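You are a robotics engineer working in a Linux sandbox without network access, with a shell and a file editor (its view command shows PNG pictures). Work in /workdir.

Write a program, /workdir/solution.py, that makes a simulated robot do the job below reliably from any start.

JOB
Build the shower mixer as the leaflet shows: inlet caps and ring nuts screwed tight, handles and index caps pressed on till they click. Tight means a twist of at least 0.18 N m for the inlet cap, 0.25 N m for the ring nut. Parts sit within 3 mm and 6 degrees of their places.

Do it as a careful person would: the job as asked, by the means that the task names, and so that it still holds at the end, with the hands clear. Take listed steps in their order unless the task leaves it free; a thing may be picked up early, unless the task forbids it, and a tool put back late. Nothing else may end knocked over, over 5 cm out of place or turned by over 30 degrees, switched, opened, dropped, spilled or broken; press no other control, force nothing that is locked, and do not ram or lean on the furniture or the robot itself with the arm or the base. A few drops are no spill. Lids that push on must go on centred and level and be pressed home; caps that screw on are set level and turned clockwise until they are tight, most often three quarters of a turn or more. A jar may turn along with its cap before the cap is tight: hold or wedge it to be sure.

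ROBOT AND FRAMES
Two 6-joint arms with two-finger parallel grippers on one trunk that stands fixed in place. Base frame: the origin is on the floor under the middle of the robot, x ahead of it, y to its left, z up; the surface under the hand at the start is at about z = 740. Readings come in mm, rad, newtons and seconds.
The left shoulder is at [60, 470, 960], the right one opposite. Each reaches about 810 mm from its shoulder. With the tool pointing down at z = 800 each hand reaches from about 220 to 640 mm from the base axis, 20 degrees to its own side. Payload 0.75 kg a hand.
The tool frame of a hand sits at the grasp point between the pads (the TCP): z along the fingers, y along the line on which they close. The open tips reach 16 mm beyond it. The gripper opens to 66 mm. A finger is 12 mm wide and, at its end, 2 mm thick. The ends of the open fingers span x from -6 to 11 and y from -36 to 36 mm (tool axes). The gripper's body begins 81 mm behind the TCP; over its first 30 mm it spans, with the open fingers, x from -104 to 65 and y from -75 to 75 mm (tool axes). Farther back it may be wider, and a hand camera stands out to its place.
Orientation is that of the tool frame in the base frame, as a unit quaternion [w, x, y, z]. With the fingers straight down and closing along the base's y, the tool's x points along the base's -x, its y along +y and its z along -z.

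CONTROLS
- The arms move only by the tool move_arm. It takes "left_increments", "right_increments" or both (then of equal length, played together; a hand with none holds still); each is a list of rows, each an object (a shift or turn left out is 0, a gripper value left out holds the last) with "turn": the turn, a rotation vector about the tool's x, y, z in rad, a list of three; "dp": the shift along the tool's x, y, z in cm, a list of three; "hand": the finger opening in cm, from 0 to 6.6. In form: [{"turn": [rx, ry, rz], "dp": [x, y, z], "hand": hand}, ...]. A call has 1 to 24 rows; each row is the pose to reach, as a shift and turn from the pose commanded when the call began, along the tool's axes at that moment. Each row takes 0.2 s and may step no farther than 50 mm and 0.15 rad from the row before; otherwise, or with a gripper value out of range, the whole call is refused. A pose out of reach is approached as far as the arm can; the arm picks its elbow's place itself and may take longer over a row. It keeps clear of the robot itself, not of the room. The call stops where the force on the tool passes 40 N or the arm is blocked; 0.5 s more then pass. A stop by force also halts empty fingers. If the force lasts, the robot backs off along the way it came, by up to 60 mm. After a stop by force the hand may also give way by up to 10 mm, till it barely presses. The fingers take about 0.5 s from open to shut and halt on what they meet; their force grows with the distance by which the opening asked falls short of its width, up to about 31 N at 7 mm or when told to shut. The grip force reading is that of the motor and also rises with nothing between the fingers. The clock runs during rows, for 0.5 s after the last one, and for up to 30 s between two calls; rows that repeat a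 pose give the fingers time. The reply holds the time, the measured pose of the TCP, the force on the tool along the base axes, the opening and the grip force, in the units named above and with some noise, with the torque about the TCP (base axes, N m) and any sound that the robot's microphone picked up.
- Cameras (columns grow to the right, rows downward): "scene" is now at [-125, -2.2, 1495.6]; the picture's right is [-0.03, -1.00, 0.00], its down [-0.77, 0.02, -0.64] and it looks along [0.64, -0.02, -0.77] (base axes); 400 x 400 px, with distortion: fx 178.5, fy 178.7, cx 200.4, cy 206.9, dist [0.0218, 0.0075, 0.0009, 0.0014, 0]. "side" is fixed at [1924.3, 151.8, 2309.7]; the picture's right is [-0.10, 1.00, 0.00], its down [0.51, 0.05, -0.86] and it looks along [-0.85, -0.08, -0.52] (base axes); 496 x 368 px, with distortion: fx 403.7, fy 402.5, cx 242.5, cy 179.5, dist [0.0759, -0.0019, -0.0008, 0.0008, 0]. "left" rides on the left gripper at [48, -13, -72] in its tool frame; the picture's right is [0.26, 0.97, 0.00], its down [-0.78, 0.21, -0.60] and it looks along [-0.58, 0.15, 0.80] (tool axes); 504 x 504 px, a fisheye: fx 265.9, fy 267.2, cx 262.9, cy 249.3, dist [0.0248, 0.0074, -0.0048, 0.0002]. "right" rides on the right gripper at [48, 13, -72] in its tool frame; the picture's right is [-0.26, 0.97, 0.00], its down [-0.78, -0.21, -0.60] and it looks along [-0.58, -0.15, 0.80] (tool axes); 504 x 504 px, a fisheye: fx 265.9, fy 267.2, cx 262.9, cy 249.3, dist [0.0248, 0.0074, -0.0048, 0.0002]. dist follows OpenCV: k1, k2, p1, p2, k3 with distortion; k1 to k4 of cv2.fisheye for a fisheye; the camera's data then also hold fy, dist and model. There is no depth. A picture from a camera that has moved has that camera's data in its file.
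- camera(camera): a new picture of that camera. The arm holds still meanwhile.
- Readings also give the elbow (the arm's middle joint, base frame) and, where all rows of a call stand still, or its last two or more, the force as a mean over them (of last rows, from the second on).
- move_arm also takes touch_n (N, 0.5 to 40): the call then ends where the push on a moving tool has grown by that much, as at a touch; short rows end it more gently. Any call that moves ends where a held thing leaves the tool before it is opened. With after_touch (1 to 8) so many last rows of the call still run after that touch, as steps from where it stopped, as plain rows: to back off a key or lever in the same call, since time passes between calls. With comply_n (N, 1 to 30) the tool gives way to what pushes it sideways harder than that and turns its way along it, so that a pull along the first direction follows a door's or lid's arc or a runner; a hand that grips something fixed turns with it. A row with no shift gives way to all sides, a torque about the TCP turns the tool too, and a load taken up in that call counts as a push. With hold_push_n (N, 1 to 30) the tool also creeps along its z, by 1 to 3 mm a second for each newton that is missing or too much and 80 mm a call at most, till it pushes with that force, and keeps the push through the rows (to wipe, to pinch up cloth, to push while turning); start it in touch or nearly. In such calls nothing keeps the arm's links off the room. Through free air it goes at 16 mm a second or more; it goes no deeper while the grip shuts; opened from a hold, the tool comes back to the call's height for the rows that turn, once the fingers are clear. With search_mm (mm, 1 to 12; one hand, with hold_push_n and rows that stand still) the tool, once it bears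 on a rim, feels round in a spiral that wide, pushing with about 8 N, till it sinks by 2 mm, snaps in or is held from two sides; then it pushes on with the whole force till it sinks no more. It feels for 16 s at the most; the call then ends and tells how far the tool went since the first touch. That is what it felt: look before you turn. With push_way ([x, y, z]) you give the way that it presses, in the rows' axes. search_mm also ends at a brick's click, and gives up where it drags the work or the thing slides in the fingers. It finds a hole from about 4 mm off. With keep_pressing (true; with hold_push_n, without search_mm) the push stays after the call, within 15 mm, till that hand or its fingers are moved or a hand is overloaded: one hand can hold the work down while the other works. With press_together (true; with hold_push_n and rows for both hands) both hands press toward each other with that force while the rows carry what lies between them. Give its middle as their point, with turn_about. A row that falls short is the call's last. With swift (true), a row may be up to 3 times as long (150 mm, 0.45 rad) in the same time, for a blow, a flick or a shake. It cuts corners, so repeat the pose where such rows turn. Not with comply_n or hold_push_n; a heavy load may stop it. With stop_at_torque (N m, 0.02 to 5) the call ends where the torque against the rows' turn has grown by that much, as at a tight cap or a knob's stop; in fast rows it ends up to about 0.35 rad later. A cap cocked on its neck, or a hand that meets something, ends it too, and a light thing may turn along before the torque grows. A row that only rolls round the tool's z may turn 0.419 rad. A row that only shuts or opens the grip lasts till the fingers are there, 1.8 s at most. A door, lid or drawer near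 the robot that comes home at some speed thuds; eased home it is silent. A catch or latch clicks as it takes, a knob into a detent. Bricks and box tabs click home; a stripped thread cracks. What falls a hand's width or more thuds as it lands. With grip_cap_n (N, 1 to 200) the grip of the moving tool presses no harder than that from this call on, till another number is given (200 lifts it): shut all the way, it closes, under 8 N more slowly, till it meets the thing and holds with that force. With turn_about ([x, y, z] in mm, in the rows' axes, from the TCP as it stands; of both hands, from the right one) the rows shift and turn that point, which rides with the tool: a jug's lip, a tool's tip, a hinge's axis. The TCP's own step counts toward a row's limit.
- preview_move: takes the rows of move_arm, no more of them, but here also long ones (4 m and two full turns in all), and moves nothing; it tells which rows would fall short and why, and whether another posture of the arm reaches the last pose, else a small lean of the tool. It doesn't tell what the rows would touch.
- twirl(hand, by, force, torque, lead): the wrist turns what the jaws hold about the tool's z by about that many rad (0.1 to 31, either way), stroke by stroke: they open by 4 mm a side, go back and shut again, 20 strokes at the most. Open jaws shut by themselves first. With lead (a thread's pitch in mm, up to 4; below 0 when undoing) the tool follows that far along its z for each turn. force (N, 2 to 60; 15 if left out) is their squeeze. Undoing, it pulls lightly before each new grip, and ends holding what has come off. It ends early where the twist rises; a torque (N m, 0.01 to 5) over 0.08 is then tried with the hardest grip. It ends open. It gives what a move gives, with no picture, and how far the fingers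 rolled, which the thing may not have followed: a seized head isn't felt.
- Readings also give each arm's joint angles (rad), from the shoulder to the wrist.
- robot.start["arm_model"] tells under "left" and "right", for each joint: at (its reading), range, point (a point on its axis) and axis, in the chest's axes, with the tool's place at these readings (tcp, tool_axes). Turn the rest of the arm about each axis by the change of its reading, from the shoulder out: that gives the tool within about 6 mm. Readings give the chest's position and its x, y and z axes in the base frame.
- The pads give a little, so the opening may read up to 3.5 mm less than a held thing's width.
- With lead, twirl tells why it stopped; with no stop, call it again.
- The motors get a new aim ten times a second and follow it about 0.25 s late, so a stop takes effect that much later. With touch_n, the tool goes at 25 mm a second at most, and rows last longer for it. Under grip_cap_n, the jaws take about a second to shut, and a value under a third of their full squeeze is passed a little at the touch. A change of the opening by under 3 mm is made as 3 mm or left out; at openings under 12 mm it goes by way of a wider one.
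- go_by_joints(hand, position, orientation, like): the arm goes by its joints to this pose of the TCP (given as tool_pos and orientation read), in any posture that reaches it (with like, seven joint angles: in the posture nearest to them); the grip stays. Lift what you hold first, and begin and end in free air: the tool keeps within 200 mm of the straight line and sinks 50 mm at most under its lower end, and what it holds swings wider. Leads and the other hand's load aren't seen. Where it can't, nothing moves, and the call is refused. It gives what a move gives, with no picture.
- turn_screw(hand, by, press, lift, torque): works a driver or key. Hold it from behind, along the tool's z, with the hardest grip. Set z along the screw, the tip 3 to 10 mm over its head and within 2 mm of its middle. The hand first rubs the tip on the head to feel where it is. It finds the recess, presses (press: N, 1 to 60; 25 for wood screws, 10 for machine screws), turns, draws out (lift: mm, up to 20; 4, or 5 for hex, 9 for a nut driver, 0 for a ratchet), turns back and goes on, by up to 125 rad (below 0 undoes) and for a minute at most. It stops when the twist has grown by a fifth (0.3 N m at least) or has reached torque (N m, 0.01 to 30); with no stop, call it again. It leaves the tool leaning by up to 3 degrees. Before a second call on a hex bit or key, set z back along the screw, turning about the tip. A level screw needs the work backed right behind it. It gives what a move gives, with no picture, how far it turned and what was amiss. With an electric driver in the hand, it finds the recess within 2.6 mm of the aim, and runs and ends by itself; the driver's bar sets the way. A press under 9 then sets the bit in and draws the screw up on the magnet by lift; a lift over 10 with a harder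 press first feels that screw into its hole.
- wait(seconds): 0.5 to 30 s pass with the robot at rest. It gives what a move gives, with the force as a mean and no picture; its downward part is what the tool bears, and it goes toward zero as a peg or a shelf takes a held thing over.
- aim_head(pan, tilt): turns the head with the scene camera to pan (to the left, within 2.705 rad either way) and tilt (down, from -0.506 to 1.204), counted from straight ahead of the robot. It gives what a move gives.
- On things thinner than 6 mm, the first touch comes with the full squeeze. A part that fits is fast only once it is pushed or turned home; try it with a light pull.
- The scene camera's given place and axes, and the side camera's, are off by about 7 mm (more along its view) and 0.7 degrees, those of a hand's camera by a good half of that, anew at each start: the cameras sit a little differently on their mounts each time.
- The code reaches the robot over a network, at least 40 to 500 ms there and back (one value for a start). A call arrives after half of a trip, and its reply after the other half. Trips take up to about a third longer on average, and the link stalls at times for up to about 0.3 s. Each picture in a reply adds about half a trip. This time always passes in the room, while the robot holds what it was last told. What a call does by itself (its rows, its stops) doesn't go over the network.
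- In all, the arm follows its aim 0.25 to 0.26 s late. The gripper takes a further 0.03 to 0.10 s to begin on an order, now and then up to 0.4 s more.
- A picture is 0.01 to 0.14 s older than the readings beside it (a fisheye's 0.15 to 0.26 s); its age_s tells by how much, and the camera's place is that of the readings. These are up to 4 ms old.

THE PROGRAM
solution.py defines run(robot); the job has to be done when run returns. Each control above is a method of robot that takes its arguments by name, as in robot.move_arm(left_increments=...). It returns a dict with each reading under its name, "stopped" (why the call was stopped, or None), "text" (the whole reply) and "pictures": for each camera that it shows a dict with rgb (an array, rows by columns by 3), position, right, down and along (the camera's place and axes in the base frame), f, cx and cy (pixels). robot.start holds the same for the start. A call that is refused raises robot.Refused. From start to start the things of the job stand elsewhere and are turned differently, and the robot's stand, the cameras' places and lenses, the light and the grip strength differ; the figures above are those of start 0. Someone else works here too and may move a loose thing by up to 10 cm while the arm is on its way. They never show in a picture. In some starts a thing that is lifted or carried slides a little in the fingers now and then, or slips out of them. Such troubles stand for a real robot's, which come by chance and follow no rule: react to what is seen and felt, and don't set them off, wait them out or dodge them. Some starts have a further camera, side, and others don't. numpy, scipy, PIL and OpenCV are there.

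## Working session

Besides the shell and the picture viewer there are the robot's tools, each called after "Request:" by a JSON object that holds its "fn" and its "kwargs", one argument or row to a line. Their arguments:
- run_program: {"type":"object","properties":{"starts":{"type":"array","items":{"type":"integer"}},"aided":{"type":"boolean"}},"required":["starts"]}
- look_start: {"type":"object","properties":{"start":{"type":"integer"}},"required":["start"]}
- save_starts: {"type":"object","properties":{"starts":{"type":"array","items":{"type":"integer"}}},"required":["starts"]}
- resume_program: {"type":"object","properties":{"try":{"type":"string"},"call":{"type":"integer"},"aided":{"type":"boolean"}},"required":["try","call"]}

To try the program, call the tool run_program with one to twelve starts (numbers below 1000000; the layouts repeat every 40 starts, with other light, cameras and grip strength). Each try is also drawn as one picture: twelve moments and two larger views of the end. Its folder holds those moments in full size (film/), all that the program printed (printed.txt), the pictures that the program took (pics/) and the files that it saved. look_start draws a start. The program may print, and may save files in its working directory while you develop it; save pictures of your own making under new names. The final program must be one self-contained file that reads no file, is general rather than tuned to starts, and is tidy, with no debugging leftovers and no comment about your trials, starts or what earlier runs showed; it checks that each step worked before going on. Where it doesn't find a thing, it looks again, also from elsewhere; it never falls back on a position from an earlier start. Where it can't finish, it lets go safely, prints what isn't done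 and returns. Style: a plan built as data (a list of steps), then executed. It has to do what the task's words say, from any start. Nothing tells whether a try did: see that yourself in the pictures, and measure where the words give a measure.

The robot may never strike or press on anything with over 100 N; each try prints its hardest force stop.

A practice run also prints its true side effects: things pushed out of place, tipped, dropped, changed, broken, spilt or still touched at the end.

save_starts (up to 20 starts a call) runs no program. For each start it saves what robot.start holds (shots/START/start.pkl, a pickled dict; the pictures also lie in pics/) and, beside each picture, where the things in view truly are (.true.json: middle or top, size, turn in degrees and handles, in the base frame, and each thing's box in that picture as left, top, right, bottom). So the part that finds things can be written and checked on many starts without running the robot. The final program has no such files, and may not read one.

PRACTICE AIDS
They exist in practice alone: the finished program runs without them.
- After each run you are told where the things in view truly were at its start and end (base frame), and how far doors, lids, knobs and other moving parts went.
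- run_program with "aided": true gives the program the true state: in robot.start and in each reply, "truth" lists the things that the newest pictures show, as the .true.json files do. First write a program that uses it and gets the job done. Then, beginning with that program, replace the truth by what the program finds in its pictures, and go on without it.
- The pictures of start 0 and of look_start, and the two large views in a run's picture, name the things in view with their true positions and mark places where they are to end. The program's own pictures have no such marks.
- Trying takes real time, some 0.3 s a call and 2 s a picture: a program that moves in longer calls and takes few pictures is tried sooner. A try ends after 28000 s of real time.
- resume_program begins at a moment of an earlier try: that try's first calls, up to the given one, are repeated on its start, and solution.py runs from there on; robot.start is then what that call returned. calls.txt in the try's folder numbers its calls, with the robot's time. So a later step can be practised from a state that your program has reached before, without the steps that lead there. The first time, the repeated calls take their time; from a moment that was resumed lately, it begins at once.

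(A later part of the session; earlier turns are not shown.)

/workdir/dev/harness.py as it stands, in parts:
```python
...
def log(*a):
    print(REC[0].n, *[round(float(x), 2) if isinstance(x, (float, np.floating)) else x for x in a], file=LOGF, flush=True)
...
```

```bash
cd /workdir; for s in 1 12 22 30; do echo == $s; grep -E "DONE|TROUBLE|NOT SEATED" runs/018_start$s/log.txt | cut -c1-140 | sed 's/TRUE //; s/body.*//' ; done; grep -h CALL runs/018_start*/log.txt | cut -d' ' -f2- | cut -c1-170 | sed 's/row [0-9]*/row N/' | sort | uniq -c
```

```text
== 1
48 DONE 1 mixer 
81 DONE 2 mesh strainer t=142 off [ 0.6 -0. ] z [28. 50.] tilt 0 yaw -133.0 
127 DONE 3 mesh strainer t=207 off [0.4 0. ] z [28. 50.] tilt 0 yaw -145.0 
255 DONE 4 inlet cap t=407 off [ 0.6 -0. ] z [33. 54.] tilt 0 yaw -150.0 
372 DONE 5 inlet cap t=597 off [0.4 0. ] z [33. 54.] tilt 0 yaw -165.0 
418 DONE 6 red cartridge t=662 off [-0.  -0.5] z [30. 91.] tilt 0 yaw 174.0 
455 DONE 7 blue cartridge t=714 off [ 0.  -0.5] z [30. 91.] tilt 0 yaw 31.0 
573 DONE 8 ring nut t=900 off [-0.  -0.5] z [47. 63.] tilt 0 yaw -156.0 
658 DONE 9 ring nut t=1046 off [0.  0.5] z [47. 63.] tilt 0 yaw -169.0 
700 DONE 10 chrome sleeve t=1108 off [-0.  -0.5] z [36. 72.] tilt 0 yaw -40.0 
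733 DONE 11 chrome sleeve t=1155 off [-1.   0.4] z [36. 72.] tilt 0 yaw -55.0 
783 DONE 12 cover plate t=1234 off [ 0. -1.] z [52. 62.] tilt 0 yaw -92.0 
820 DONE 13 red handle t=1284 off [-1.  -0.5] z [ 73. 104.] tilt 0 yaw -57.0 
859 DONE 14 blue handle t=1338 off [-1.   0.4] z [ 73. 104.] tilt 0 yaw -44.0 
895 DONE 15 red index cap t=1384 off [-0.  -0.5] z [101. 112.] tilt 0 yaw -65.0 
934 DONE 16 blue index cap t=1437 off [-1.  -0.6] z [ 99. 110.] tilt 0 yaw -39.0 
== 12
64 DONE 1 mixer 
100 DONE 2 mesh strainer t=188 off [ 0.7 -0.4] z [28. 50.] tilt 0 yaw -135.0 
130 DONE 3 mesh strainer t=237 off [ 0.  -0.3] z [28. 50.] tilt 0 yaw -143.0 
215 DONE 4 inlet cap t=401 off [ 0.7 -0.4] z [33. 54.] tilt 0 yaw -154.0 
329 DONE 5 inlet cap t=603 off [ 0.  -0.3] z [33. 54.] tilt 0 yaw -155.0 
359 DONE 6 red cartridge t=654 off [-0.4  0. ] z [30. 91.] tilt 0 yaw 153.0 
392 DONE 7 blue cartridge t=708 off [-1.  0.] z [30. 91.] tilt 0 yaw -40.0 
483 DONE 8 ring nut t=877 off [ 0.3 -0.7] z [47. 63.] tilt 0 yaw -164.0 
509 NOT SEATED?
568 DONE 9 ring nut t=1042 off [0.4 0.1] z [47. 63.] tilt 0 yaw 153.0 
609 DONE 10 chrome sleeve t=1110 off [-0.5  1.3] z [36. 72.] tilt 0 yaw -57.0 
642 DONE 11 chrome sleeve t=1167 off [-0.2 -0.7] z [36. 72.] tilt 0 yaw -31.0 
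695 DONE 12 cover plate t=1259 off [-2.1 -0.8] z [52. 62.] tilt 0 yaw -47.0 
759 DONE 13 red handle t=1359 off [-0.4 -0.1] z [ 73. 104.] tilt 0 yaw -57.0 
850 TROUBLE the blue handle does not go on off [-0.9 -2.8] z [102. 134.] tilt 0 yaw -40.0 
914 DONE 14 blue handle t=1604 off [-1.  0.] z [ 73. 104.] tilt 0 yaw -78.0 
947 DONE 15 red index cap t=1655 off [-0.4 -0.1] z [ 99. 110.] tilt 0 yaw -65.0 
997 DONE 16 blue index cap t=1729 off [-0.2 -0.7] z [100. 112.] tilt 0 yaw -38.0 
== 22
53 DONE 1 mixer 
88 DONE 2 mesh strainer t=146 off [-0.1  0.1] z [28. 50.] tilt 0 yaw -140.0 
116 DONE 3 mesh strainer t=187 off [1.  0.1] z [28. 50.] tilt 0 yaw -138.0 
221 DONE 4 inlet cap t=360 off [-0.2 -0.1] z [33. 54.] tilt 0 yaw -159.0 
310 DONE 5 inlet cap t=516 off [0.2 0.1] z [33. 54.] tilt 0 yaw -159.0 
346 DONE 6 red cartridge t=568 off [ 0.2 -0.7] z [30. 91.] tilt 0 yaw -124.0 
377 DONE 7 blue cartridge t=612 off [-0.  -0.3] z [30. 91.] tilt 0 yaw -3.0 
451 DONE 8 ring nut t=751 off [-0.2  0.5] z [47. 63.] tilt 0 yaw -170.0 
533 DONE 9 ring nut t=898 off [-0.  -0.3] z [47. 63.] tilt 0 yaw -170.0 
572 DONE 10 chrome sleeve t=959 off [0.  0.3] z [36. 72.] tilt 0 yaw -48.0 
601 DONE 11 chrome sleeve t=1004 off [-0.  -0.3] z [36. 72.] tilt 0 yaw -70.0 
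661 DONE 12 cover plate t=1095 off [-1.7 -1.4] z [52. 62.] tilt 0 yaw 168.0 
697 DONE 13 red handle t=1147 off [-1.   0.1] z [ 73. 104.] tilt 0 yaw -65.0 
746 DONE 14 blue handle t=1212 off [-0.  -0.3] z [ 73. 104.] tilt 0 yaw -65.0 
783 DONE 15 red index cap t=1260 off [-1.   0.1] z [ 99. 110.] tilt 0 yaw -72.0 
821 DONE 16 blue index cap t=1310 off [ 0.2 -1.3] z [ 99. 110.] tilt 0 yaw -61.0 
== 30
64 DONE 1 mixer 
98 DONE 2 mesh strainer t=178 off [ 0.3 -1. ] z [28. 50.] tilt 0 yaw -135.0 
131 DONE 3 mesh strainer t=229 off [-0.5 -0.4] z [28. 50.] tilt 0 yaw -148.0 
228 DONE 4 inlet cap t=408 off [0.5 0.4] z [33. 54.] tilt 0 yaw -146.0 
322 DONE 5 inlet cap t=586 off [0.3 0.2] z [33. 54.] tilt 0 yaw -177.0 
355 DONE 6 red cartridge t=638 off [-0.2  0.2] z [30. 91.] tilt 0 yaw -66.0 
388 DONE 7 blue cartridge t=689 off [-0.4  0.6] z [30. 91.] tilt 0 yaw 161.0 
468 DONE 8 ring nut t=838 off [-0.2  0.2] z [47. 63.] tilt 0 yaw -172.0 
493 NOT SEATED?
554 DONE 9 ring nut t=995 off [-0.6 -0.1] z [47. 63.] tilt 0 yaw -169.0 
595 DONE 10 chrome sleeve t=1061 off [-0.2 -0.5] z [36. 72.] tilt 0 yaw -62.0 
627 DONE 11 chrome sleeve t=1112 off [-0.6 -0.1] z [36. 72.] tilt 0 yaw -36.0 
678 DONE 12 cover plate t=1196 off [-1.6 -1.2] z [52. 62.] tilt 0 yaw -37.0 
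718 DONE 13 red handle t=1255 off [-0.2 -0.5] z [ 73. 104.] tilt 0 yaw -61.0 
760 DONE 14 blue handle t=1316 off [-0.6 -0.1] z [ 73. 104.] tilt 0 yaw -45.0 
794 DONE 15 red index cap t=1364 off [-0.2 -0.5] z [ 99. 110.] tilt 0 yaw -70.0 
828 DONE 16 blue index cap t=1414 off [-0.6 -0.1] z [100. 112.] tilt 0 yaw -38.0 
     23    CALL move_arm {'stop_at_torque': 0.15} | stopped in row N (left hand): the torque grew by the amount asked; the commanded pose is now the measured one
     16    CALL move_arm {} | heard: snap
```

View /workdir/runs/018_start22/film.png

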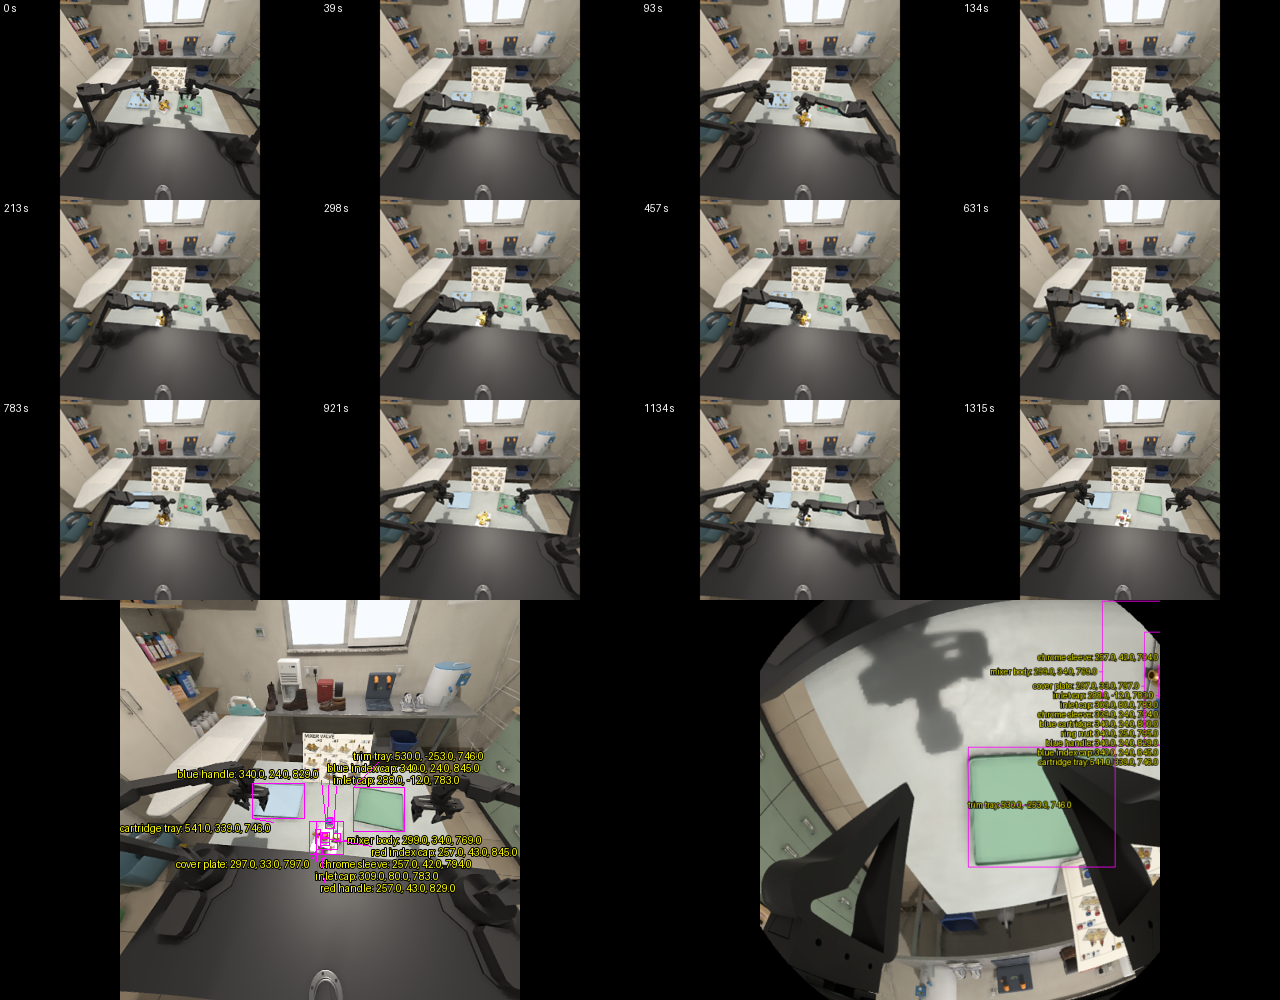

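```bash
cd /workdir; for s in 1 12 22 30; do echo == $s; grep -E "twist|stop at|DONE [4589] |peek" runs/018_start$s/log.txt | python3 -c "
import sys,re
o=''
for l in sys.stdin:
    w=l.split()
    if 'stop at' in l:o+=' | stop s%s r%s: '%(w[3],w[4])
    elif 'twist' in l:o+='%s/%s'%(w[2],w[3])
    elif 'peek' in l and o:o+='(%s,%s) '%(re.search('yaw (\S+)',l).group(1)[:-2],w[-1])
    elif 'DONE' in l:print(w[3],o);o=''
"; done; sed -n '/DONE 14/,/DONE 16/p' runs/018_start1/log.txt | grep -E "mate|lower|press|height|CALL|held" | cut -c1-170
```

```text
== 1
inlet  | stop s3 r-0.96: 0.28/26.9(-144,88) 0.22/27.1(-146,88) 0.2/27.1(-146,88) 0.18/26.9(-146,88)  | stop s4 r2.51: 0.26/26.7(-147,88) 0.16/26.7(-148,88) 0.21/26.5(-148,88) 0.28/26.5(-149,88)  | stop s5 r2.87: 0.28/26.9(-149,88) 0.23/27.1(-150,88) 0.18/26.9(-150,88) 0.26/26.9(-150,88) 
inlet  | stop s3 r-1.52: 0.23/27.1(-162,88) 0.2/27.1(-162,88) 0.12/26.9(-163,88) 0.24/26.9(-163,88)  | stop s4 r2.79: 0.33/26.9(-164,88) 0.25/27.1(-165,88) 0.16/26.9(-165,88) 0.24/26.9(-165,88) 
ring  | stop s3 r-0.45: 0.26/38.0(-150,88) 0.35/38.0(-153,88) 0.25/38.2(-153,88) 0.17/38.2(-153,88)  | stop s4 r2.9: 0.48/37.8(-155,88) 0.26/38.0(-155,88) 0.3/38.0(-155,88) 0.33/38.0(-155,88) 
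ring  | stop s3 r-0.92: 0.47/37.8(-168,88) 0.27/38.0(-168,88) 0.19/38.0(-169,88) 0.15/37.8(-169,88) 
== 12
inlet  | stop s3 r-0.86: 0.17/27.0(-149,135) 0.16/26.7(-150,135) 0.22/26.7(-151,135) 0.36/26.7(-154,135) 
inlet  | stop s3 r-0.92: 0.27/26.7(-150,135) 0.28/27.0(-152,135) 0.2/27.0(-153,135) 0.2/26.7(-153,135)  | stop s4 r2.81: 0.25/27.0(-153,135) 0.18/26.7(-153,135) 0.3/26.7(-154,135) 0.35/26.7(-155,135) 
ring  | stop s3 r-0.84: 0.36/37.7(-162,134) 0.45/38.0(-163,133) 0.32/38.0(-164,133) 0.22/37.7(-164,133) 
ring  | stop s3 r-1.45: 0.32/38.0(157,133) 0.36/38.0(155,133) 0.29/38.0(154,133) 0.23/38.0(153,133) 
== 22
inlet  | stop s3 r-0.96: 0.23/26.7(-154,-12) 0.28/26.8(-156,-12) 0.22/26.8(-157,-12) 0.12/26.8(-157,-12)  | stop s4 r2.81: 0.29/26.8(-158,-12) 0.27/26.8(-159,-12) 0.18/26.8(-159,-12) 0.3/26.7(-159,-12) 
inlet  | stop s3 r-1.17: 0.32/26.8(-157,-12) 0.25/26.8(-158,-12) 0.23/26.8(-159,-12) 0.19/26.7(-159,-12) 
ring  | stop s3 r-0.86: 0.54/37.6(-169,-12) 0.45/37.9(-170,-13) 0.23/37.9(-170,-13) 0.23/37.6(-170,-13) 
ring  | stop s3 r-0.92: 0.39/37.9(-168,-12) 0.37/38.1(-169,-12) 0.35/38.1(-169,-12) 0.19/37.8(-170,-12) 
== 30
inlet  | stop s3 r-0.92: 0.26/26.7(-143,144) 0.27/26.8(-145,144) 0.21/26.8(-146,144) 0.12/26.8(-146,144)  | stop s4 r2.71: 0.19/26.7(-141,144) 0.24/26.7(-143,144) 0.3/26.8(-145,144) 0.27/26.8(-146,144) 
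inlet  | stop s4 r2.54: 0.35/26.8(-176,144) 0.23/26.8(-176,144) 0.13/26.8(-177,144) 0.28/26.7(-177,144) 
ring  | stop s3 r-0.97: 0.43/37.6(-171,144) 0.35/37.9(-171,144) 0.27/37.9(-172,144) 0.02/37.6(-172,144) 
ring  | stop s3 r-0.93: 0.39/37.9(-168,143) 0.26/37.9(-168,143) 0.12/37.6(-168,143) 0.5/37.6(-169,143) 
869       held fit 0.86 44 [ 0.3 -0.1  0.5  0.3 -0.4 -0. ] 23.1
871       held fit 0.6 44 [ 0.1 -0.2  0.1  0.3 -0.1 -0. ] 23.1
873       held fit 0.51 44 [-0.3 -0.1  0.2  0.2 -0.2  0. ] 23.1
880    mate [ 0.7  0.6 -3.3] [ -9.8 -16.    4.7]
881    mate [ 0.3  0.5 -4. ] [-10.7 -18.7   5.7]
886    height 100.9 0.37 71 [0.37, 0.37, 0.37] TRUE off [-1.  -0.5] z [101. 112.] tilt 0 yaw -65.0 body [301.  23.] 88
890    CALL move_arm {} | heard: snap
891       press 8 [0.7 1.9 1.5] [ 1.6  2.  19.5] True
894    height 100.83 0.38 71 [0.38, 0.38, 0.37] TRUE off [-0.  -0.5] z [101. 112.] tilt 0 yaw -65.0 body [301.  23.] 88
904       held fit 0.7 43 [ 0.3  0.1 -0.2  0.1 -0.2 -0. ] 22.7
906       held fit 0.49 44 [-0.1 -0.6 -0.   0.1 -0.2 -0. ] 22.7
908       held fit 0.53 45 [-0.   0.1 -0.   0.2 -0.2  0. ] 22.7
915    mate [ 1.3  1.4 -2.1] [ -9.1 -19.    4.5]
916    mate [ 1.2  1.4 -2.4] [-11.5 -22.    6.5]
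917    CALL move_arm {} | heard: snap
917       lower -9.8 [ 1.   0.9 -3.5] [ 3.   6.1 16.3]
922    height 99.18 0.38 71 [0.38, 0.38, 0.38] TRUE off [-1.  -0.6] z [ 99. 110.] tilt 0 yaw -39.0 body [301.  23.] 88
930       press 8 [-0.9  0.3  0.8] [-5.2 -9.3 10.5] True
933    height 99.73 0.37 71 [0.37, 0.37, 0.37] TRUE off [-1.  -0.6] z [ 99. 110.] tilt 0 yaw -39.0 body [301.  23.] 88<string>:8: SyntaxWarning: invalid escape sequence '\S'
<string>:8: SyntaxWarning: invalid escape sequence '\S'
<string>:8: SyntaxWarning: invalid escape sequence '\S'
<string>:8: SyntaxWarning: invalid escape sequence '\S'
```

```bash
cd /workdir; sed -n '/DONE 12/,/DONE 14/p' runs/018_start12/log.txt | grep -vE "sees" | cut -c1-150 | sed 's/  */ /g'
```

```text
695 DONE 12 cover plate t=1259 TRUE off [-2.1 -0.8] z [52. 62.] tilt 0 yaw -47.0 body [306. 40.] 133
697 part fit 0.81 [ 471.1 -254.7 744.9]
699 part fit 0.81 [-0.4 0.2 0.8] lean 0.2 swing 0.0
699 settle 0 [ 0.5 -1.3 0.8] [-6.4 0.4 -3.4]
702 settle 2 [0.5 0.4 1. ] [ -2.4 2.7 -24.2]
703 gap 38.6
705 held fit 0.83 134 [ 0.2 -0.1 0.4 -0.2 -0.5 0. ] 38.6
707 held fit 0.84 134 [-0. -0. 0. 0. 0. 0.] 38.6
707 body fit 0.47 685 [-0.1 -0.1 0.2 -0.1]
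709 held fit 0.84 134 [-0. 0. 0. 0.1 0.1 0. ] 38.6
709 body fit 0.47 640 [ 0.1 -0.2 0.4 0. ]
716 settle 6 [ 0. 0.1 -0.7] [-0.3 5.9 -0.1]
717 mate [ 1.4 1.4 -0.2] [-11.6 -17.9 6.6]
718 mate [ 1.2 2. -0.7] [-10.9 -16.7 5.3]
719 peek TRUE off [-0.4 -1.5] z [ 89. 121.] tilt 0 yaw -58.0 body [306. 40.] 133
722 held fit 0.85 134 [-0.1 -0. 0.1 0. 0.1 -0. ] 38.6
722 body fit 0.47 661 [-0.2 -0.1 -0.7 -0. ]
724 held fit 0.84 134 [ 0. 0. -0. 0. -0. -0.] 38.6
724 body fit 0.46 659 [0.3 0.2 0.6 0. ]
728 settle 3 [0. 0.4 0.3] [-3.4 4.2 8.8]
729 mate [1. 0.9 0.1] [-11.4 -18.1 5.4]
730 mate [ 1.2 1.4 -0.4] [-10.4 -15.9 5.6]
731 peek TRUE off [-0.4 -1.5] z [ 89. 121.] tilt 1 yaw -58.0 body [306. 40.] 133
734 held fit 0.84 134 [-0.1 -0. 0. -0.1 0.3 -0. ] 38.6
734 body fit 0.45 665 [-0.1 -0.6 -0. 0.1]
736 held fit 0.84 134 [-0. -0. 0. -0. 0. 0.] 38.6
736 body fit 0.45 639 [ 0.1 -0.2 0.2 -0.1]
742 settle 5 [-0.2 0.5 0.1] [-2.1 2.5 -7.5]
743 mate [ 0.6 1.4 -0.8] [-11.5 -18.9 5. ]
744 mate [ 0.6 1.6 -1.5] [-10.8 -16.3 5.3]
745 lower -14 [ -0.5 1.2 -12.5] [-3.9 -4.9 2.4]
746 lower -20 [ -0.3 1.6 -15.6] [-1.7 -1. 7.3]
751 body fit 0.5 674 [-0.5 0.3 -1.2 -0.2]
751 height 75.52 0.75 187 [0.75, 0.75, 0.74, 0.74, 0.73, 0.26, 0.16] TRUE off [-0.4 -0.1] z [ 74. 105.] tilt 0 yaw -57.0 body [306. 40.] 133
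753 settle 0 [ 0.9 -0.1 0.9] [ 1.2 -0.4 3.4]
754 press 8 [-0.4 0.9 2.1] [-2.3 -2.7 17. ] False
755 CALL move_arm {} | heard: snap
755 press 12 [-0.1 1.1 1.2] [-1.4 0.6 20.7] True
758 body fit 0.49 637 [ 0.2 -0.1 -0.3 -0.1]
758 height 74.41 0.76 187 [0.76, 0.75, 0.75, 0.75, 0.27, 0.17, 0.17] TRUE off [-0.4 -0.1] z [ 73. 104.] tilt 0 yaw -57.0 body [306. 40.] 133
759 DONE 13 red handle t=1359 TRUE off [-0.4 -0.1] z [ 73. 104.] tilt 0 yaw -57.0 body [306. 40.] 133
761 part fit 0.78 [ 472.1 -334.8 745.2]
763 part fit 0.79 [-0.4 0.1 0.5] lean 0.2 swing 0.0
765 settle 2 [2. 1. 3.2] [ 4.8 -4.4 5.8]
769 settle 3 [-0.5 -0.1 0.5] [ 0.2 3.5 -3.6]
770 gap 37.4
772 held fit 0.76 133 [-0.1 0.3 1.3 1.3 0.1 -0. ] 37.4
774 held fit 0.75 133 [-0.1 -0.2 -0. -0.4 0.1 0. ] 37.4
774 body fit 0.52 775 [-0.3 0.1 0.7 0.3]
776 held fit 0.77 133 [ 0. 0. -0. -0.1 0. -0. ] 37.4
776 body fit 0.5 734 [-0. -0.2 0.2 0.2]
785 settle 8 [-1.1 0.4 -1.5] [ 2. 1.8 -5. ]
786 mate [5.2 2.6 2.3] [ -5.9 -17.9 5.3]
787 mate [6.6 1.6 1.3] [ -5.8 -15.2 3. ]
788 peek TRUE off [-4.3 -5.1] z [ 91. 123.] tilt 1 yaw -39.0 body [306. 40.] 133
791 held fit 0.75 132 [-0. -0.1 0.1 -0.1 -0.2 0. ] 37.4
791 body fit 0.51 777 [-0.1 -0.2 -0.4 -0.1]
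793 held fit 0.75 132 [ 0. 0. -0. -0.1 0. -0. ] 37.4
793 body fit 0.5 705 [-0.3 0.3 0.4 -0. ]
802 settle 8 [-0.4 0.1 -0.4] [-9.6 1.8 -3.1]
803 mate [ 0.9 0.9 -0.9] [ -7.3 -17.6 6.7]
804 mate [ 2. 1.6 -0.2] [-11.2 -23.7 5.2]
805 peek TRUE off [-1.6 -2.1] z [ 90. 121.] tilt 0 yaw -39.0 body [306. 40.] 133
808 held fit 0.75 132 [ 0. -0.1 0.1 -0.1 -0.1 0. ] 37.4
808 body fit 0.52 778 [ 0.2 -0.1 -0.7 -0.2]
810 held fit 0.77 132 [-0. 0. 0. 0.1 0.1 -0. ] 37.4
810 body fit 0.5 735 [-0.5 -0.3 0.3 0.1]
812 settle 1 [-0.5 -0.2 -0.2] [-0.5 -2.2 -1.8]
813 mate [ 1.3 1.1 -0.1] [ -9.9 -24.6 6.7]
814 mate [2.7 2.5 1.3] [ -8.8 -20. 4.2]
815 peek TRUE off [-1.5 -3.5] z [ 91. 122.] tilt 0 yaw -39.0 body [306. 40.] 133
818 held fit 0.77 132 [-0. -0. 0. -0.1 0.1 0. ] 37.4
818 body fit 0.5 785 [ 0.1 -0.1 -0.3 0.1]
820 held fit 0.79 132 [-0. 0. 0. 0. 0.1 0. ] 37.4
820 body fit 0.48 733 [-0. 0.1 0.6 0. ]
830 settle 9 [-1.2 0.3 0.3] [ 0.9 3.9 -12.4]
831 mate [1.4 1.6 0.5] [-10.5 -27.1 7.2]
832 mate [3.9 2.8 1. ] [ -6.5 -17.4 2.1]
833 peek TRUE off [-2.2 -4.3] z [ 91. 122.] tilt 1 yaw -40.0 body [306. 40.] 133
836 held fit 0.76 133 [ 0. -0.1 0.1 -0.2 0.1 0. ] 37.4
836 body fit 0.51 762 [-0.1 -0.1 -0.3 -0.1]
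838 held fit 0.78 132 [-0. -0. 0. -0.1 0.1 -0. ] 37.4
838 body fit 0.52 715 [-0.4 0.4 0.5 -0. ]
846 settle 7 [-0.7 -0.7 -1.2] [-5.1 5.5 -7.9]
847 mate [1.4 1.2 0.3] [ -9.4 -24.1 5.1]
848 mate [3.5 3.7 1. ] [ -6.6 -17.4 2.2]
849 peek TRUE off [-0.1 -4.9] z [ 91. 122.] tilt 1 yaw -39.0 body [306. 40.] 133
850 TROUBLE the blue handle does not go on TRUE off [-0.9 -2.8] z [102. 134.] tilt 0 yaw -40.0 body [306. 40.] 133
853 lower -1 [2.1 4. 2.4] [-4.4 -3.3 4.2]
854 lower -7 [1.6 4.9 1.1] [-4.6 -2.8 18.9]
862 body fit 0.52 764 [ 0.8 -0.4 -1.6 0.3]
862 height 73.51 0.1 189 [0.1, 0.09, 0.07, 0.07, 0.08, 0.07, 0.04] TRUE off [-236.7 166.5] z [ 0. 31.] tilt 0 yaw -63.0 body [306. 40.] 133
864 part fit 0.75 [ 317.1 -209.5 740.2]
866 part fit 0.78 [-0.6 0.2 0.4] lean 0.2 swing 0.8
866 settle 0 [ 1.8 -1.7 -0.9] [-3.1 -4. -2.2]
868 settle 1 [-0.4 -0.4 0.5] [1. 4.4 8.6]
869 gap 38.3
871 held fit 0.77 132 [0. 0.6 0.9 0.5 0. 0. ] 38.3
873 held fit 0.8 132 [ 0.2 -0.3 -0.1 -0.5 -0.5 0. ] 38.3
873 body fit 0.51 758 [-1.1 0.5 1.3 -0.1]
875 held fit 0.8 132 [ 0.1 -0. 0. -0.1 -0.2 0. ] 38.3
875 body fit 0.5 756 [-0.1 -0.5 0.2 -0.1]
881 settle 5 [-0.5 0.1 -0.8] [-5.9 5.1 -5.4]
882 mate [3.1 4.7 2.9] [ -5.4 -15.6 4.6]
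883 mate [4.5 4.5 1.9] [ -5.5 -16.7 2.6]
884 peek TRUE off [-0.8 -5.6] z [ 89. 126.] tilt 7 yaw -79.0 body [306. 40.] 133
887 held fit 0.69 128 [ 0.1 0.7 0.7 4.2 -0.6 0. ] 37.7
887 body fit 0.52 811 [ 0.3 -0.5 -0.6 -0.1]
889 held fit 0.76 130 [-0. 0.5 -0.3 1.1 0.2 0. ] 37.7
889 body fit 0.51 758 [-0.7 0.5 0.5 0.1]
897 settle 7 [-0.9 0. -1.1] [ 2.8 1.6 -4.2]
898 mate [ 0.3 0.8 -5.7] [-10.3 -24.4 3. ]
899 mate [ 0.3 0.6 -7.8] [ -8.8 -22.9 -0.7]
900 lower -14 [ 0.5 0.2 -11.9] [ 3.9 13.9 1.2]
901 lower -20 [ 0.3 0.4 -15.5] [-0.3 -3.1 11.3]
906 body fit 0.51 767 [ 1.4 -0.1 -1.3 0.5]
906 height 75.99 0.79 189 [0.79, 0.79, 0.79, 0.79, 0.17, 0.18, 0.07] TRUE off [-0.2 -0.7] z [ 74. 105.] tilt 0 yaw -78.0 body [306. 40.] 133
908 settle 0 [-0.8 -0.1 0.6] [-1.3 6.5 3.3]
909 press 8 [0.8 0.6 3.3] [-1.3 -1.6 18.7] False
910 CALL move_arm {} | heard: snap
910 press 12 [1.7 2.1 2.9] [-0.3 -0.3 21.8] True
913 body fit 0.52 762 [-0.1 0.3 -0.5 0. ]
913 height 74.91 0.78 189 [0.78, 0.78, 0.78, 0.22, 0.2, 0.18, 0.08] TRUE off [-1. 0.] z [ 73. 104.] tilt 0 yaw -78.0 body [306. 40.] 133
914 DONE 14 blue handle t=1604 TRUE off [-1. 0.] z [ 73. 104.] tilt 0 yaw -78.0 body [306. 40.] 133
```

```bash
cd /workdir/dev; cat > st.py <<'E'
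import sys,re,glob,collections,numpy as np
np.set_printoptions(suppress=True,linewidth=200,precision=2)
D=collections.defaultdict(lambda:collections.defaultdict(list))
def vec(s):return np.array(s.split(),float)
for f in sorted(sum((glob.glob(f'/workdir/runs/{a}*/log.txt') for a in sys.argv[1:]),[])):
    cur=collections.defaultdict(list);t0=0
    for l in open(f):
        w=l.split()
        if len(w)<3:continue
        if w[1]=='DONE':
            name=re.search(r'DONE \d+ (.*?) t=(\d+)',l);n=name.group(1).replace('red ','').replace('blue ','');cur['t']=[int(name.group(2))-t0];t0=int(name.group(2))
            cur['mates']=[len(cur['mate'])//2]
            for k,v in cur.items():D[n][k]+=v
            cur=collections.defaultdict(list)
        elif w[2]=='fit':cur[w[1]].append(float(w[3]))
        elif w[1]=='mate':cur['mate'].append(0)
        elif w[1]=='settle':cur['settle'].append(int(w[2]))
        elif w[1]=='height':
            m=re.search(r'z \[(.*?)\]',l)
            if m:
                z=vec(m.group(1))[0]
                if z>20:cur['hz'].append(float(w[2])-z);cur['hs'].append(float(w[3]))
for n,d in D.items():
    if 'mixer' in n:print(n,np.mean(d['t']));continue
    q=lambda k:np.percentile(d[k],[0,10,50]) if d[k] else ''
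    print(n[:12],'t',round(np.mean(d['t'])),'mates',np.bincount(d['mates'])[1:],'part',q('part'),'held',q('held'),'body',q('body'),'settle %.1f'%np.mean(d['settle']),'hz',np.percentile(d['hz'],[0,50,100]) if d['hz'] else '','hs',q('hs'))
E
python3 st.py 018; grep -B2 "NOT SEATED" ../runs/018*/log.txt | cut -c20-200; grep -h "refit" ../runs/018*/log.txt; ls ../runs/018_start1/pics | head -8
```

```text
mixer body 107.75
mesh straine t 54 mates [7 1] part [0.6  0.68 0.77] held [0.65 0.67 0.83] body [0.53 0.55 0.6 ] settle 2.6 hz [0.38 1.43 2.61] hs [0.62 0.63 0.7 ]
inlet cap t 180 mates [8] part [0.6  0.63 0.73] held [0.28 0.34 0.56] body [0.52 0.53 0.58] settle 2.5 hz [0.04 0.64 1.2 ] hs [0.35 0.36 0.49]
cartridge t 53 mates [7 1] part [0.58 0.61 0.67] held [0.38 0.41 0.58] body [0.51 0.53 0.57] settle 2.7 hz [0.34 0.79 3.24] hs [0.4  0.48 0.57]
ring nut t 157 mates [8] part [0.63 0.64 0.69] held [0.36 0.38 0.56] body [0.49 0.52 0.58] settle 2.0 hz [0.41 1.   7.4 ] hs [0.19 0.3  0.49]
chrome sleev t 57 mates [8] part [0.65 0.67 0.71] held [0.46 0.53 0.57] body [0.49 0.53 0.59] settle 3.0 hz [-0.7   0.26  1.14] hs [0.61 0.62 0.66]
cover plate t 86 mates [4] part [0.65 0.71 0.85] held [0.66 0.67 0.72] body [0.54 0.56 0.6 ] settle 3.2 hz [0.34 0.66 1.  ] hs [0.53 0.55 0.6 ]
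handle t 86 mates [6 0 1 0 0 0 1] part [0.75 0.78 0.81] held [0.69 0.75 0.78] body [0.45 0.47 0.51] settle 3.1 hz [0.16 0.82 1.99] hs [0.68 0.73 0.76]
index cap t 52 mates [8] part [0.71 0.72 0.8 ] held [0.44 0.5  0.6 ] body [0.45 0.47 0.53] settle 2.6 hz [-1.33 -0.13  0.73] hs [0.37 0.38 0.46]
/log.txt-509       body fit 0.61 829 [-0.4 -0.1 -0.6  0.1]
/log.txt-509    height 58.4 0.19 128 [0.17, 0.17, 0.16, 0.18, 0.19] TRUE off [0.4 0.1] z [51. 67.] tilt 0 yaw -140.0 body [306.  39.] 133
/log.txt:509 NOT SEATED?

/log.txt-493       body fit 0.61 845 [-0.1  0.3 -0.2 -0.2]
/log.txt-493    height 57.75 0.26 127 [0.27, 0.28, 0.26, 0.24, 0.26] TRUE off [0.2 0.5] z [51. 67.] tilt 0 yaw -136.0 body [300.  26.] 143
/log.txt:493 NOT SEATED?
000_left.json
000_left.png
000_right.json
000_right.png
000_scene.json
000_scene.png
003_left.json
003_left.png
```

```bash
cd /workdir; ls; wc -l src/*.py dev/*.py; cat dev/build.sh; cat src/a_math.py src/b_shape.py
```

```text
dev
pics
runs
shots
solution.py
src
start0
   120 src/a_math.py
   137 src/b_shape.py
   162 src/c_view.py
   153 src/d_models.py
   310 src/e_arm.py
   201 src/f_search.py
   566 src/g_job.py
    28 dev/ba.py
    30 dev/ba0.py
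    19 dev/bodym.py
    45 dev/common.py
     8 dev/e1.py
     7 dev/f0.py
    11 dev/f1.py
    35 dev/f2.py
    50 dev/f3.py
     9 dev/f4.py
     8 dev/f5.py
    10 dev/fr.py
    11 dev/fr2.py
    35 dev/geo.py
    77 dev/harness.py
    50 dev/harness_old.py
     4 dev/id1.py
     8 dev/k1.py
     8 dev/k2.py
     3 dev/k3.py
    18 dev/k4.py
     7 dev/k5.py
    80 dev/lib0.py
    59 dev/mock.py
    16 dev/mont.py
    13 dev/o1.py
    13 dev/o2.py
    23 dev/p1.py
    41 dev/partm.py
    12 dev/plot.py
    20 dev/s1.py
    26 dev/st.py
    11 dev/summ.py
    39 dev/t1.py
    13 dev/t2.py
     6 dev/t3.py
    34 dev/t4.py
    32 dev/t5.py
    17 dev/t6.py
     4 dev/v0.py
    10 dev/v1.py
     7 dev/v2.py
     8 dev/v3.py
    45 dev/x1.py
    14 dev/x2.py
    19 dev/x3.py
     8 dev/x4.py
    27 dev/x5.py
    34 dev/x6.py
    33 dev/x7.py
    38 dev/x8.py
   187 dev/xlib.py
  3019 total
#!/bin/bash
cd /workdir; cat src/[a-z]_*.py dev/harness.py "$@" > solution.py; python3 -m py_compile solution.py; rm -rf __pycache__
import math
import re
from collections import namedtuple
from functools import cached_property

import cv2
import numpy as np
from scipy.spatial import ConvexHull
from scipy.spatial.transform import Rotation

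# ---------------------------------------------------------------- geometry

EX, EY, EZ = np.eye(3)


def rot(v):
    return cv2.Rodrigues(np.asarray(v, float))[0]


def rotvec(R):
    w = np.array([R[2, 1] - R[1, 2], R[0, 2] - R[2, 0], R[1, 0] - R[0, 1]]) / 2
    s, c = np.linalg.norm(w), (np.trace(R) - 1) / 2
    if c < -0.99:
        return cv2.Rodrigues(np.ascontiguousarray(R))[0].ravel()
    return w * (math.atan2(s, c) / s if s > 1e-12 else 1.0)


def norm(v):
    return np.linalg.norm(v, axis=-1)


def unit(v):
    v = np.asarray(v, float)
    return v / (norm(v)[..., None] + 1e-12)


def dot(a, b):
    return (a * b).sum(-1)


def wrap(a):
    return (a + math.pi) % (2 * math.pi) - math.pi


def ramp(value, low, high):
    return np.clip((value - low) / (high - low), 0, 1)


def square_grid(xs, ys):
    """The points of a level grid as rows, y running fastest."""
    return np.stack(np.meshgrid(xs, ys, [0.0], indexing="ij"), -1).reshape(-1, 3)


def nearest_rotation(M):
    u, _, v = np.linalg.svd(M)
    return u @ v


def quat_matrix(q):
    q = unit(q)
    return rot(unit(q[1:]) * 2 * math.atan2(norm(q[1:]), q[0]))


def turn_between(a, b):
    """The smallest rotation that takes direction a to direction b."""
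    c = np.cross(a, b)
    return rot(unit(c) * math.atan2(norm(c), a @ b))


def pose(R=None, p=(0, 0, 0)):
    T = np.eye(4)
    if R is not None:
        T[:3, :3] = R
    T[:3, 3] = p
    return T


def flat_pose(x, y, z, yaw=0.0):
    return pose(rot(EZ * yaw), (x, y, z))


def yaw_of(T):
    return math.atan2(T[1, 0], T[0, 0])


def upright(T, about=(0, 0, 0)):
    """A pose stood straight up, with one of its points kept in place."""
    R = rot(EZ * yaw_of(T))
    return pose(R, apply(T, about) - R @ about)


def inv(T):
    return pose(T[:3, :3].T, -T[:3, :3].T @ T[:3, 3])


def apply(T, X):
    return np.asarray(X, float) @ T[:3, :3].T + T[:3, 3]


def nudge(d):
    """The pose made of a shift d[:3] and a rotation vector d[3:]."""
    return pose(rot(d[3:]), d[:3])


def twist(T):
    return np.r_[T[:3, 3], rotvec(T[:3, :3])]


def moved(T, shift):
    return pose(T[:3, :3], T[:3, 3] + shift)


def sample(image, uv):
    """Bilinear samples of an image at an array of pixel places."""
    flat = np.asarray(uv, np.float32).reshape(-1, 2)
    n = len(flat)
    flat = np.vstack([flat, np.zeros((-n % 512 + 512, 2), np.float32)]).reshape(-1, 512, 2)
    out = cv2.remap(image, flat, None, cv2.INTER_LINEAR, borderMode=cv2.BORDER_REPLICATE)
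    return out.reshape(-1, *image.shape[2:])[:n].reshape(uv.shape[:-1] + image.shape[2:])


# ---------------------------------------------------------------- shapes

GREY, BRASS, RED, BLUE, CHROME, DARK, BORE, GLARE = range(8)
TINT = np.array([[0, 0, 0], [.65, .1, -.75], [.82, -.41, -.41], [-.7, -.05, .75], [0, 0, 0], [0, 0, 0],
                 [.65, .1, -.75], [0, 0, 0]])


class Shape:
    """A rigid thing as solids that hide what is behind them and as samples along its edges.

    An edge sample is a point on the core of a rounded edge, with its tangent, the normals of the
    two faces that meet there, the radius of the rounding, its stuff, and how well it shows as an
    outline and as a crease."""

    def __init__(self):
        self.edges = np.zeros((0, 18))
        self.rods, self.blocks = [], []

    def add(self, core, tangent, n1, n2, radius, stuff, outline, crease, kind=0):
        rows = np.zeros((len(core), 18))
        rows[:, 0:3], rows[:, 3:6], rows[:, 6:9], rows[:, 9:12] = core, tangent, n1, n2
        rows[:, 12:17] = radius, stuff, outline, crease, kind
        rows[:, 17] = self.edges[:, 17].max(initial=-1) + 1
        self.edges = np.vstack([self.edges, rows])

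    def line(self, a, b, n1, n2, radius, stuff, outline, crease, kind=0, step=2.5):
        a, b = np.array(a, float), np.array(b, float)
        n = max(2, int(norm(b - a) / step))
        core = a + np.outer((np.arange(n) + .5) / n, b - a)
        self.add(core, unit(b - a), n1, n2, radius, stuff, outline, crease, kind)

    def ring(self, at, r, z, face, side, radius, stuff, outline, crease, kind=0):
        """A circular edge between a face looking up (+1) or down and a wall looking out (+1) or in."""
        n = int(np.clip(r * 3.5, 24, 64))
        a = np.arange(n) * 2 * math.pi / n
        out = np.c_[np.cos(a), np.sin(a), np.zeros(n)]
        core = np.array([at[0], at[1], z - face * radius]) + out * (r - side * radius)
        self.add(core, np.cross(EZ, out), EZ * face, out * side, radius, stuff, outline, crease, kind)

    def rod(self, at, r, z0, z1, stuff, fillet=0.0, top=0.5, sides=1.0, foot=1.0, seam=0.0, bore=0.0):
        self.rods.append((at[0], at[1], r, z0, z1, stuff, bore))
        self.ring(at, r, z1, 1, 1, fillet, stuff, 1.0 if top else 0.0, top)
        if foot:
            self.ring(at, r, z0, -1, 1, min(fillet, 0.5), stuff, foot, 0)
        if seam:
            self.ring(at, r, z0, 1, 1, 0, stuff, 0, seam)
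        if sides and z1 - z0 > 3:
            for way in (1, -1):
                self.line((*at, z0 + 1), (*at, z1 - 1), EX, EX, r, stuff, sides, 0, way, 1.5)

    def hole(self, at, r, z, fillet, stuff, weight):
        self.ring(at, r, z, 1, -1, fillet, stuff, weight, weight, 2)

    def block(self, lo, hi, stuff, fillet=0.0, outline=1.0, crease=0.0, foot=1.0):
        lo, hi = np.array(lo, float), np.array(hi, float)
        self.blocks.append((*lo, *hi, stuff))
        ends = {-1: lo + fillet, 1: hi - fillet}
        for k in range(3):
            i, j = (k + 1) % 3, (k + 2) % 3
            for si in (-1, 1):
                for sj in (-1, 1):
                    a, b = ends[-1].copy(), ends[1].copy()
                    a[i], a[j] = b[i], b[j] = ends[si][i], ends[sj][j]
                    low = (i == 2 and si < 0) or (j == 2 and sj < 0)
                    if b[k] - a[k] > 6:
                        self.line(a, b, np.eye(3)[i] * si, np.eye(3)[j] * sj, fillet, stuff,
                                  outline * (foot if low else 1), 0 if low else crease, step=3.5)

    def patch(self, x0, x1, y0, y1, z, stuff, weight):
        corners = [(x0, y0, z), (x1, y0, z), (x1, y1, z), (x0, y1, z)]
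        for k in range(4):
            a, b = np.array(corners[k]), np.array(corners[(k + 1) % 4])
            self.line(a, b, EZ, np.cross(unit(b - a), EZ), 0, stuff, weight, weight, 3, 2.0)

    def joined(self, other, at):
        """This shape with another one standing at a place in its frame."""
        s = Shape()
        rows = other.edges.copy()
        rows[:, :3] += at
        rows[:, 17] += self.edges[:, 17].max(initial=-1) + 1
        s.edges = np.vstack([self.edges, rows])
        s.rods = self.rods + [(x + at[0], y + at[1], r, z0 + at[2], z1 + at[2], *more)
                              for x, y, r, z0, z1, *more in other.rods]
        s.blocks = self.blocks + [(*(np.array(b[:3]) + at), *(np.array(b[3:6]) + at), b[6]) for b in other.blocks]
        return s

    def cast(self, eye, rays):
        """How far each ray from the eye goes till it meets a solid, and that solid's stuff."""
        depths, stuffs = [np.full((len(rays), 1), 1e6)], [-1]
        d = np.where(np.abs(rays) < 1e-9, 1e-9, rays)
        if self.rods:
            x, y, r, z0, z1, stuff, _ = np.array(self.rods).T
            ox, oy = eye[0] - x, eye[1] - y
            a = (d[:, 0] ** 2 + d[:, 1] ** 2)[:, None]
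            b = d[:, :1] * ox + d[:, 1:2] * oy
            disc = b * b - a * (ox * ox + oy * oy - r * r)
            root = np.sqrt(np.maximum(disc, 0))
            t0, t1 = (z0 - eye[2]) / d[:, 2:], (z1 - eye[2]) / d[:, 2:]
            near = np.maximum((-b - root) / a, np.minimum(t0, t1))
            far = np.minimum((-b + root) / a, np.maximum(t0, t1))
            depths.append(np.where((disc > 0) & (near < far) & (near > 0), near, 2e6))
            stuffs += list(stuff)
        if self.blocks:
            B = np.array(self.blocks)
            t0, t1 = (B[:, :3] - eye) / d[:, None], (B[:, 3:6] - eye) / d[:, None]
            near, far = np.minimum(t0, t1).max(2), np.maximum(t0, t1).min(2)
            depths.append(np.where((near < far) & (near > 0), near, 2e6))
            stuffs += list(B[:, 6])
        depths = np.hstack(depths)
        return depths.min(1), np.array(stuffs, int)[depths.argmin(1)]

    def contour(self, eye):
        """The edges that show from the eye: points, outward normals, weights, stuff inside and
        outside, and the number of the edge that each belongs to."""
        E = self.edges
        core, tangent, n1, n2 = E[:, 0:3], E[:, 3:6], E[:, 6:9], E[:, 9:12]
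        radius, stuff, outline, crease, kind = E[:, 12:17].T
        v = unit(eye - core)
        across = unit(np.cross(tangent, v))
        f1, f2 = dot(n1, v), dot(n2, v)
        wall = np.abs(kind) == 1
        rim = ((f1 > 0) != (f2 > 0)) & (kind != 3) | wall
        both = (f1 > 0) & ((f2 > 0) | (kind == 3)) & ~wall
        out = across * np.where(wall, kind, np.sign(dot(across, np.where(rim[:, None], n1 + n2, n2))))[:, None]
        lean = (radius / norm(eye - core))[:, None]
        X = core + radius[:, None] * np.where(rim[:, None], out * np.sqrt(1 - lean ** 2) + v * lean, unit(n1 + n2))
        weight = np.where(rim, outline, np.where(both, crease, 0))
        keep = weight > 0
        X, out, weight, stuff, kind, rim = X[keep], out[keep], weight[keep], stuff[keep], kind[keep], rim[keep]
        reach = norm(X - eye)
        probe = X + out * np.where(rim & (kind < 2), 1.5, 0)[:, None]
        depth, behind = self.cast(eye, unit(probe - eye))
        seen = depth > reach - 1.2
        behind = np.where(kind < 2, np.where(rim, behind, stuff), np.where((kind == 2) & (stuff == BRASS), BORE, GREY))
        return X[seen], out[seen], weight[seen], stuff[seen].astype(int), behind[seen].astype(int), E[keep, 17][seen]
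```

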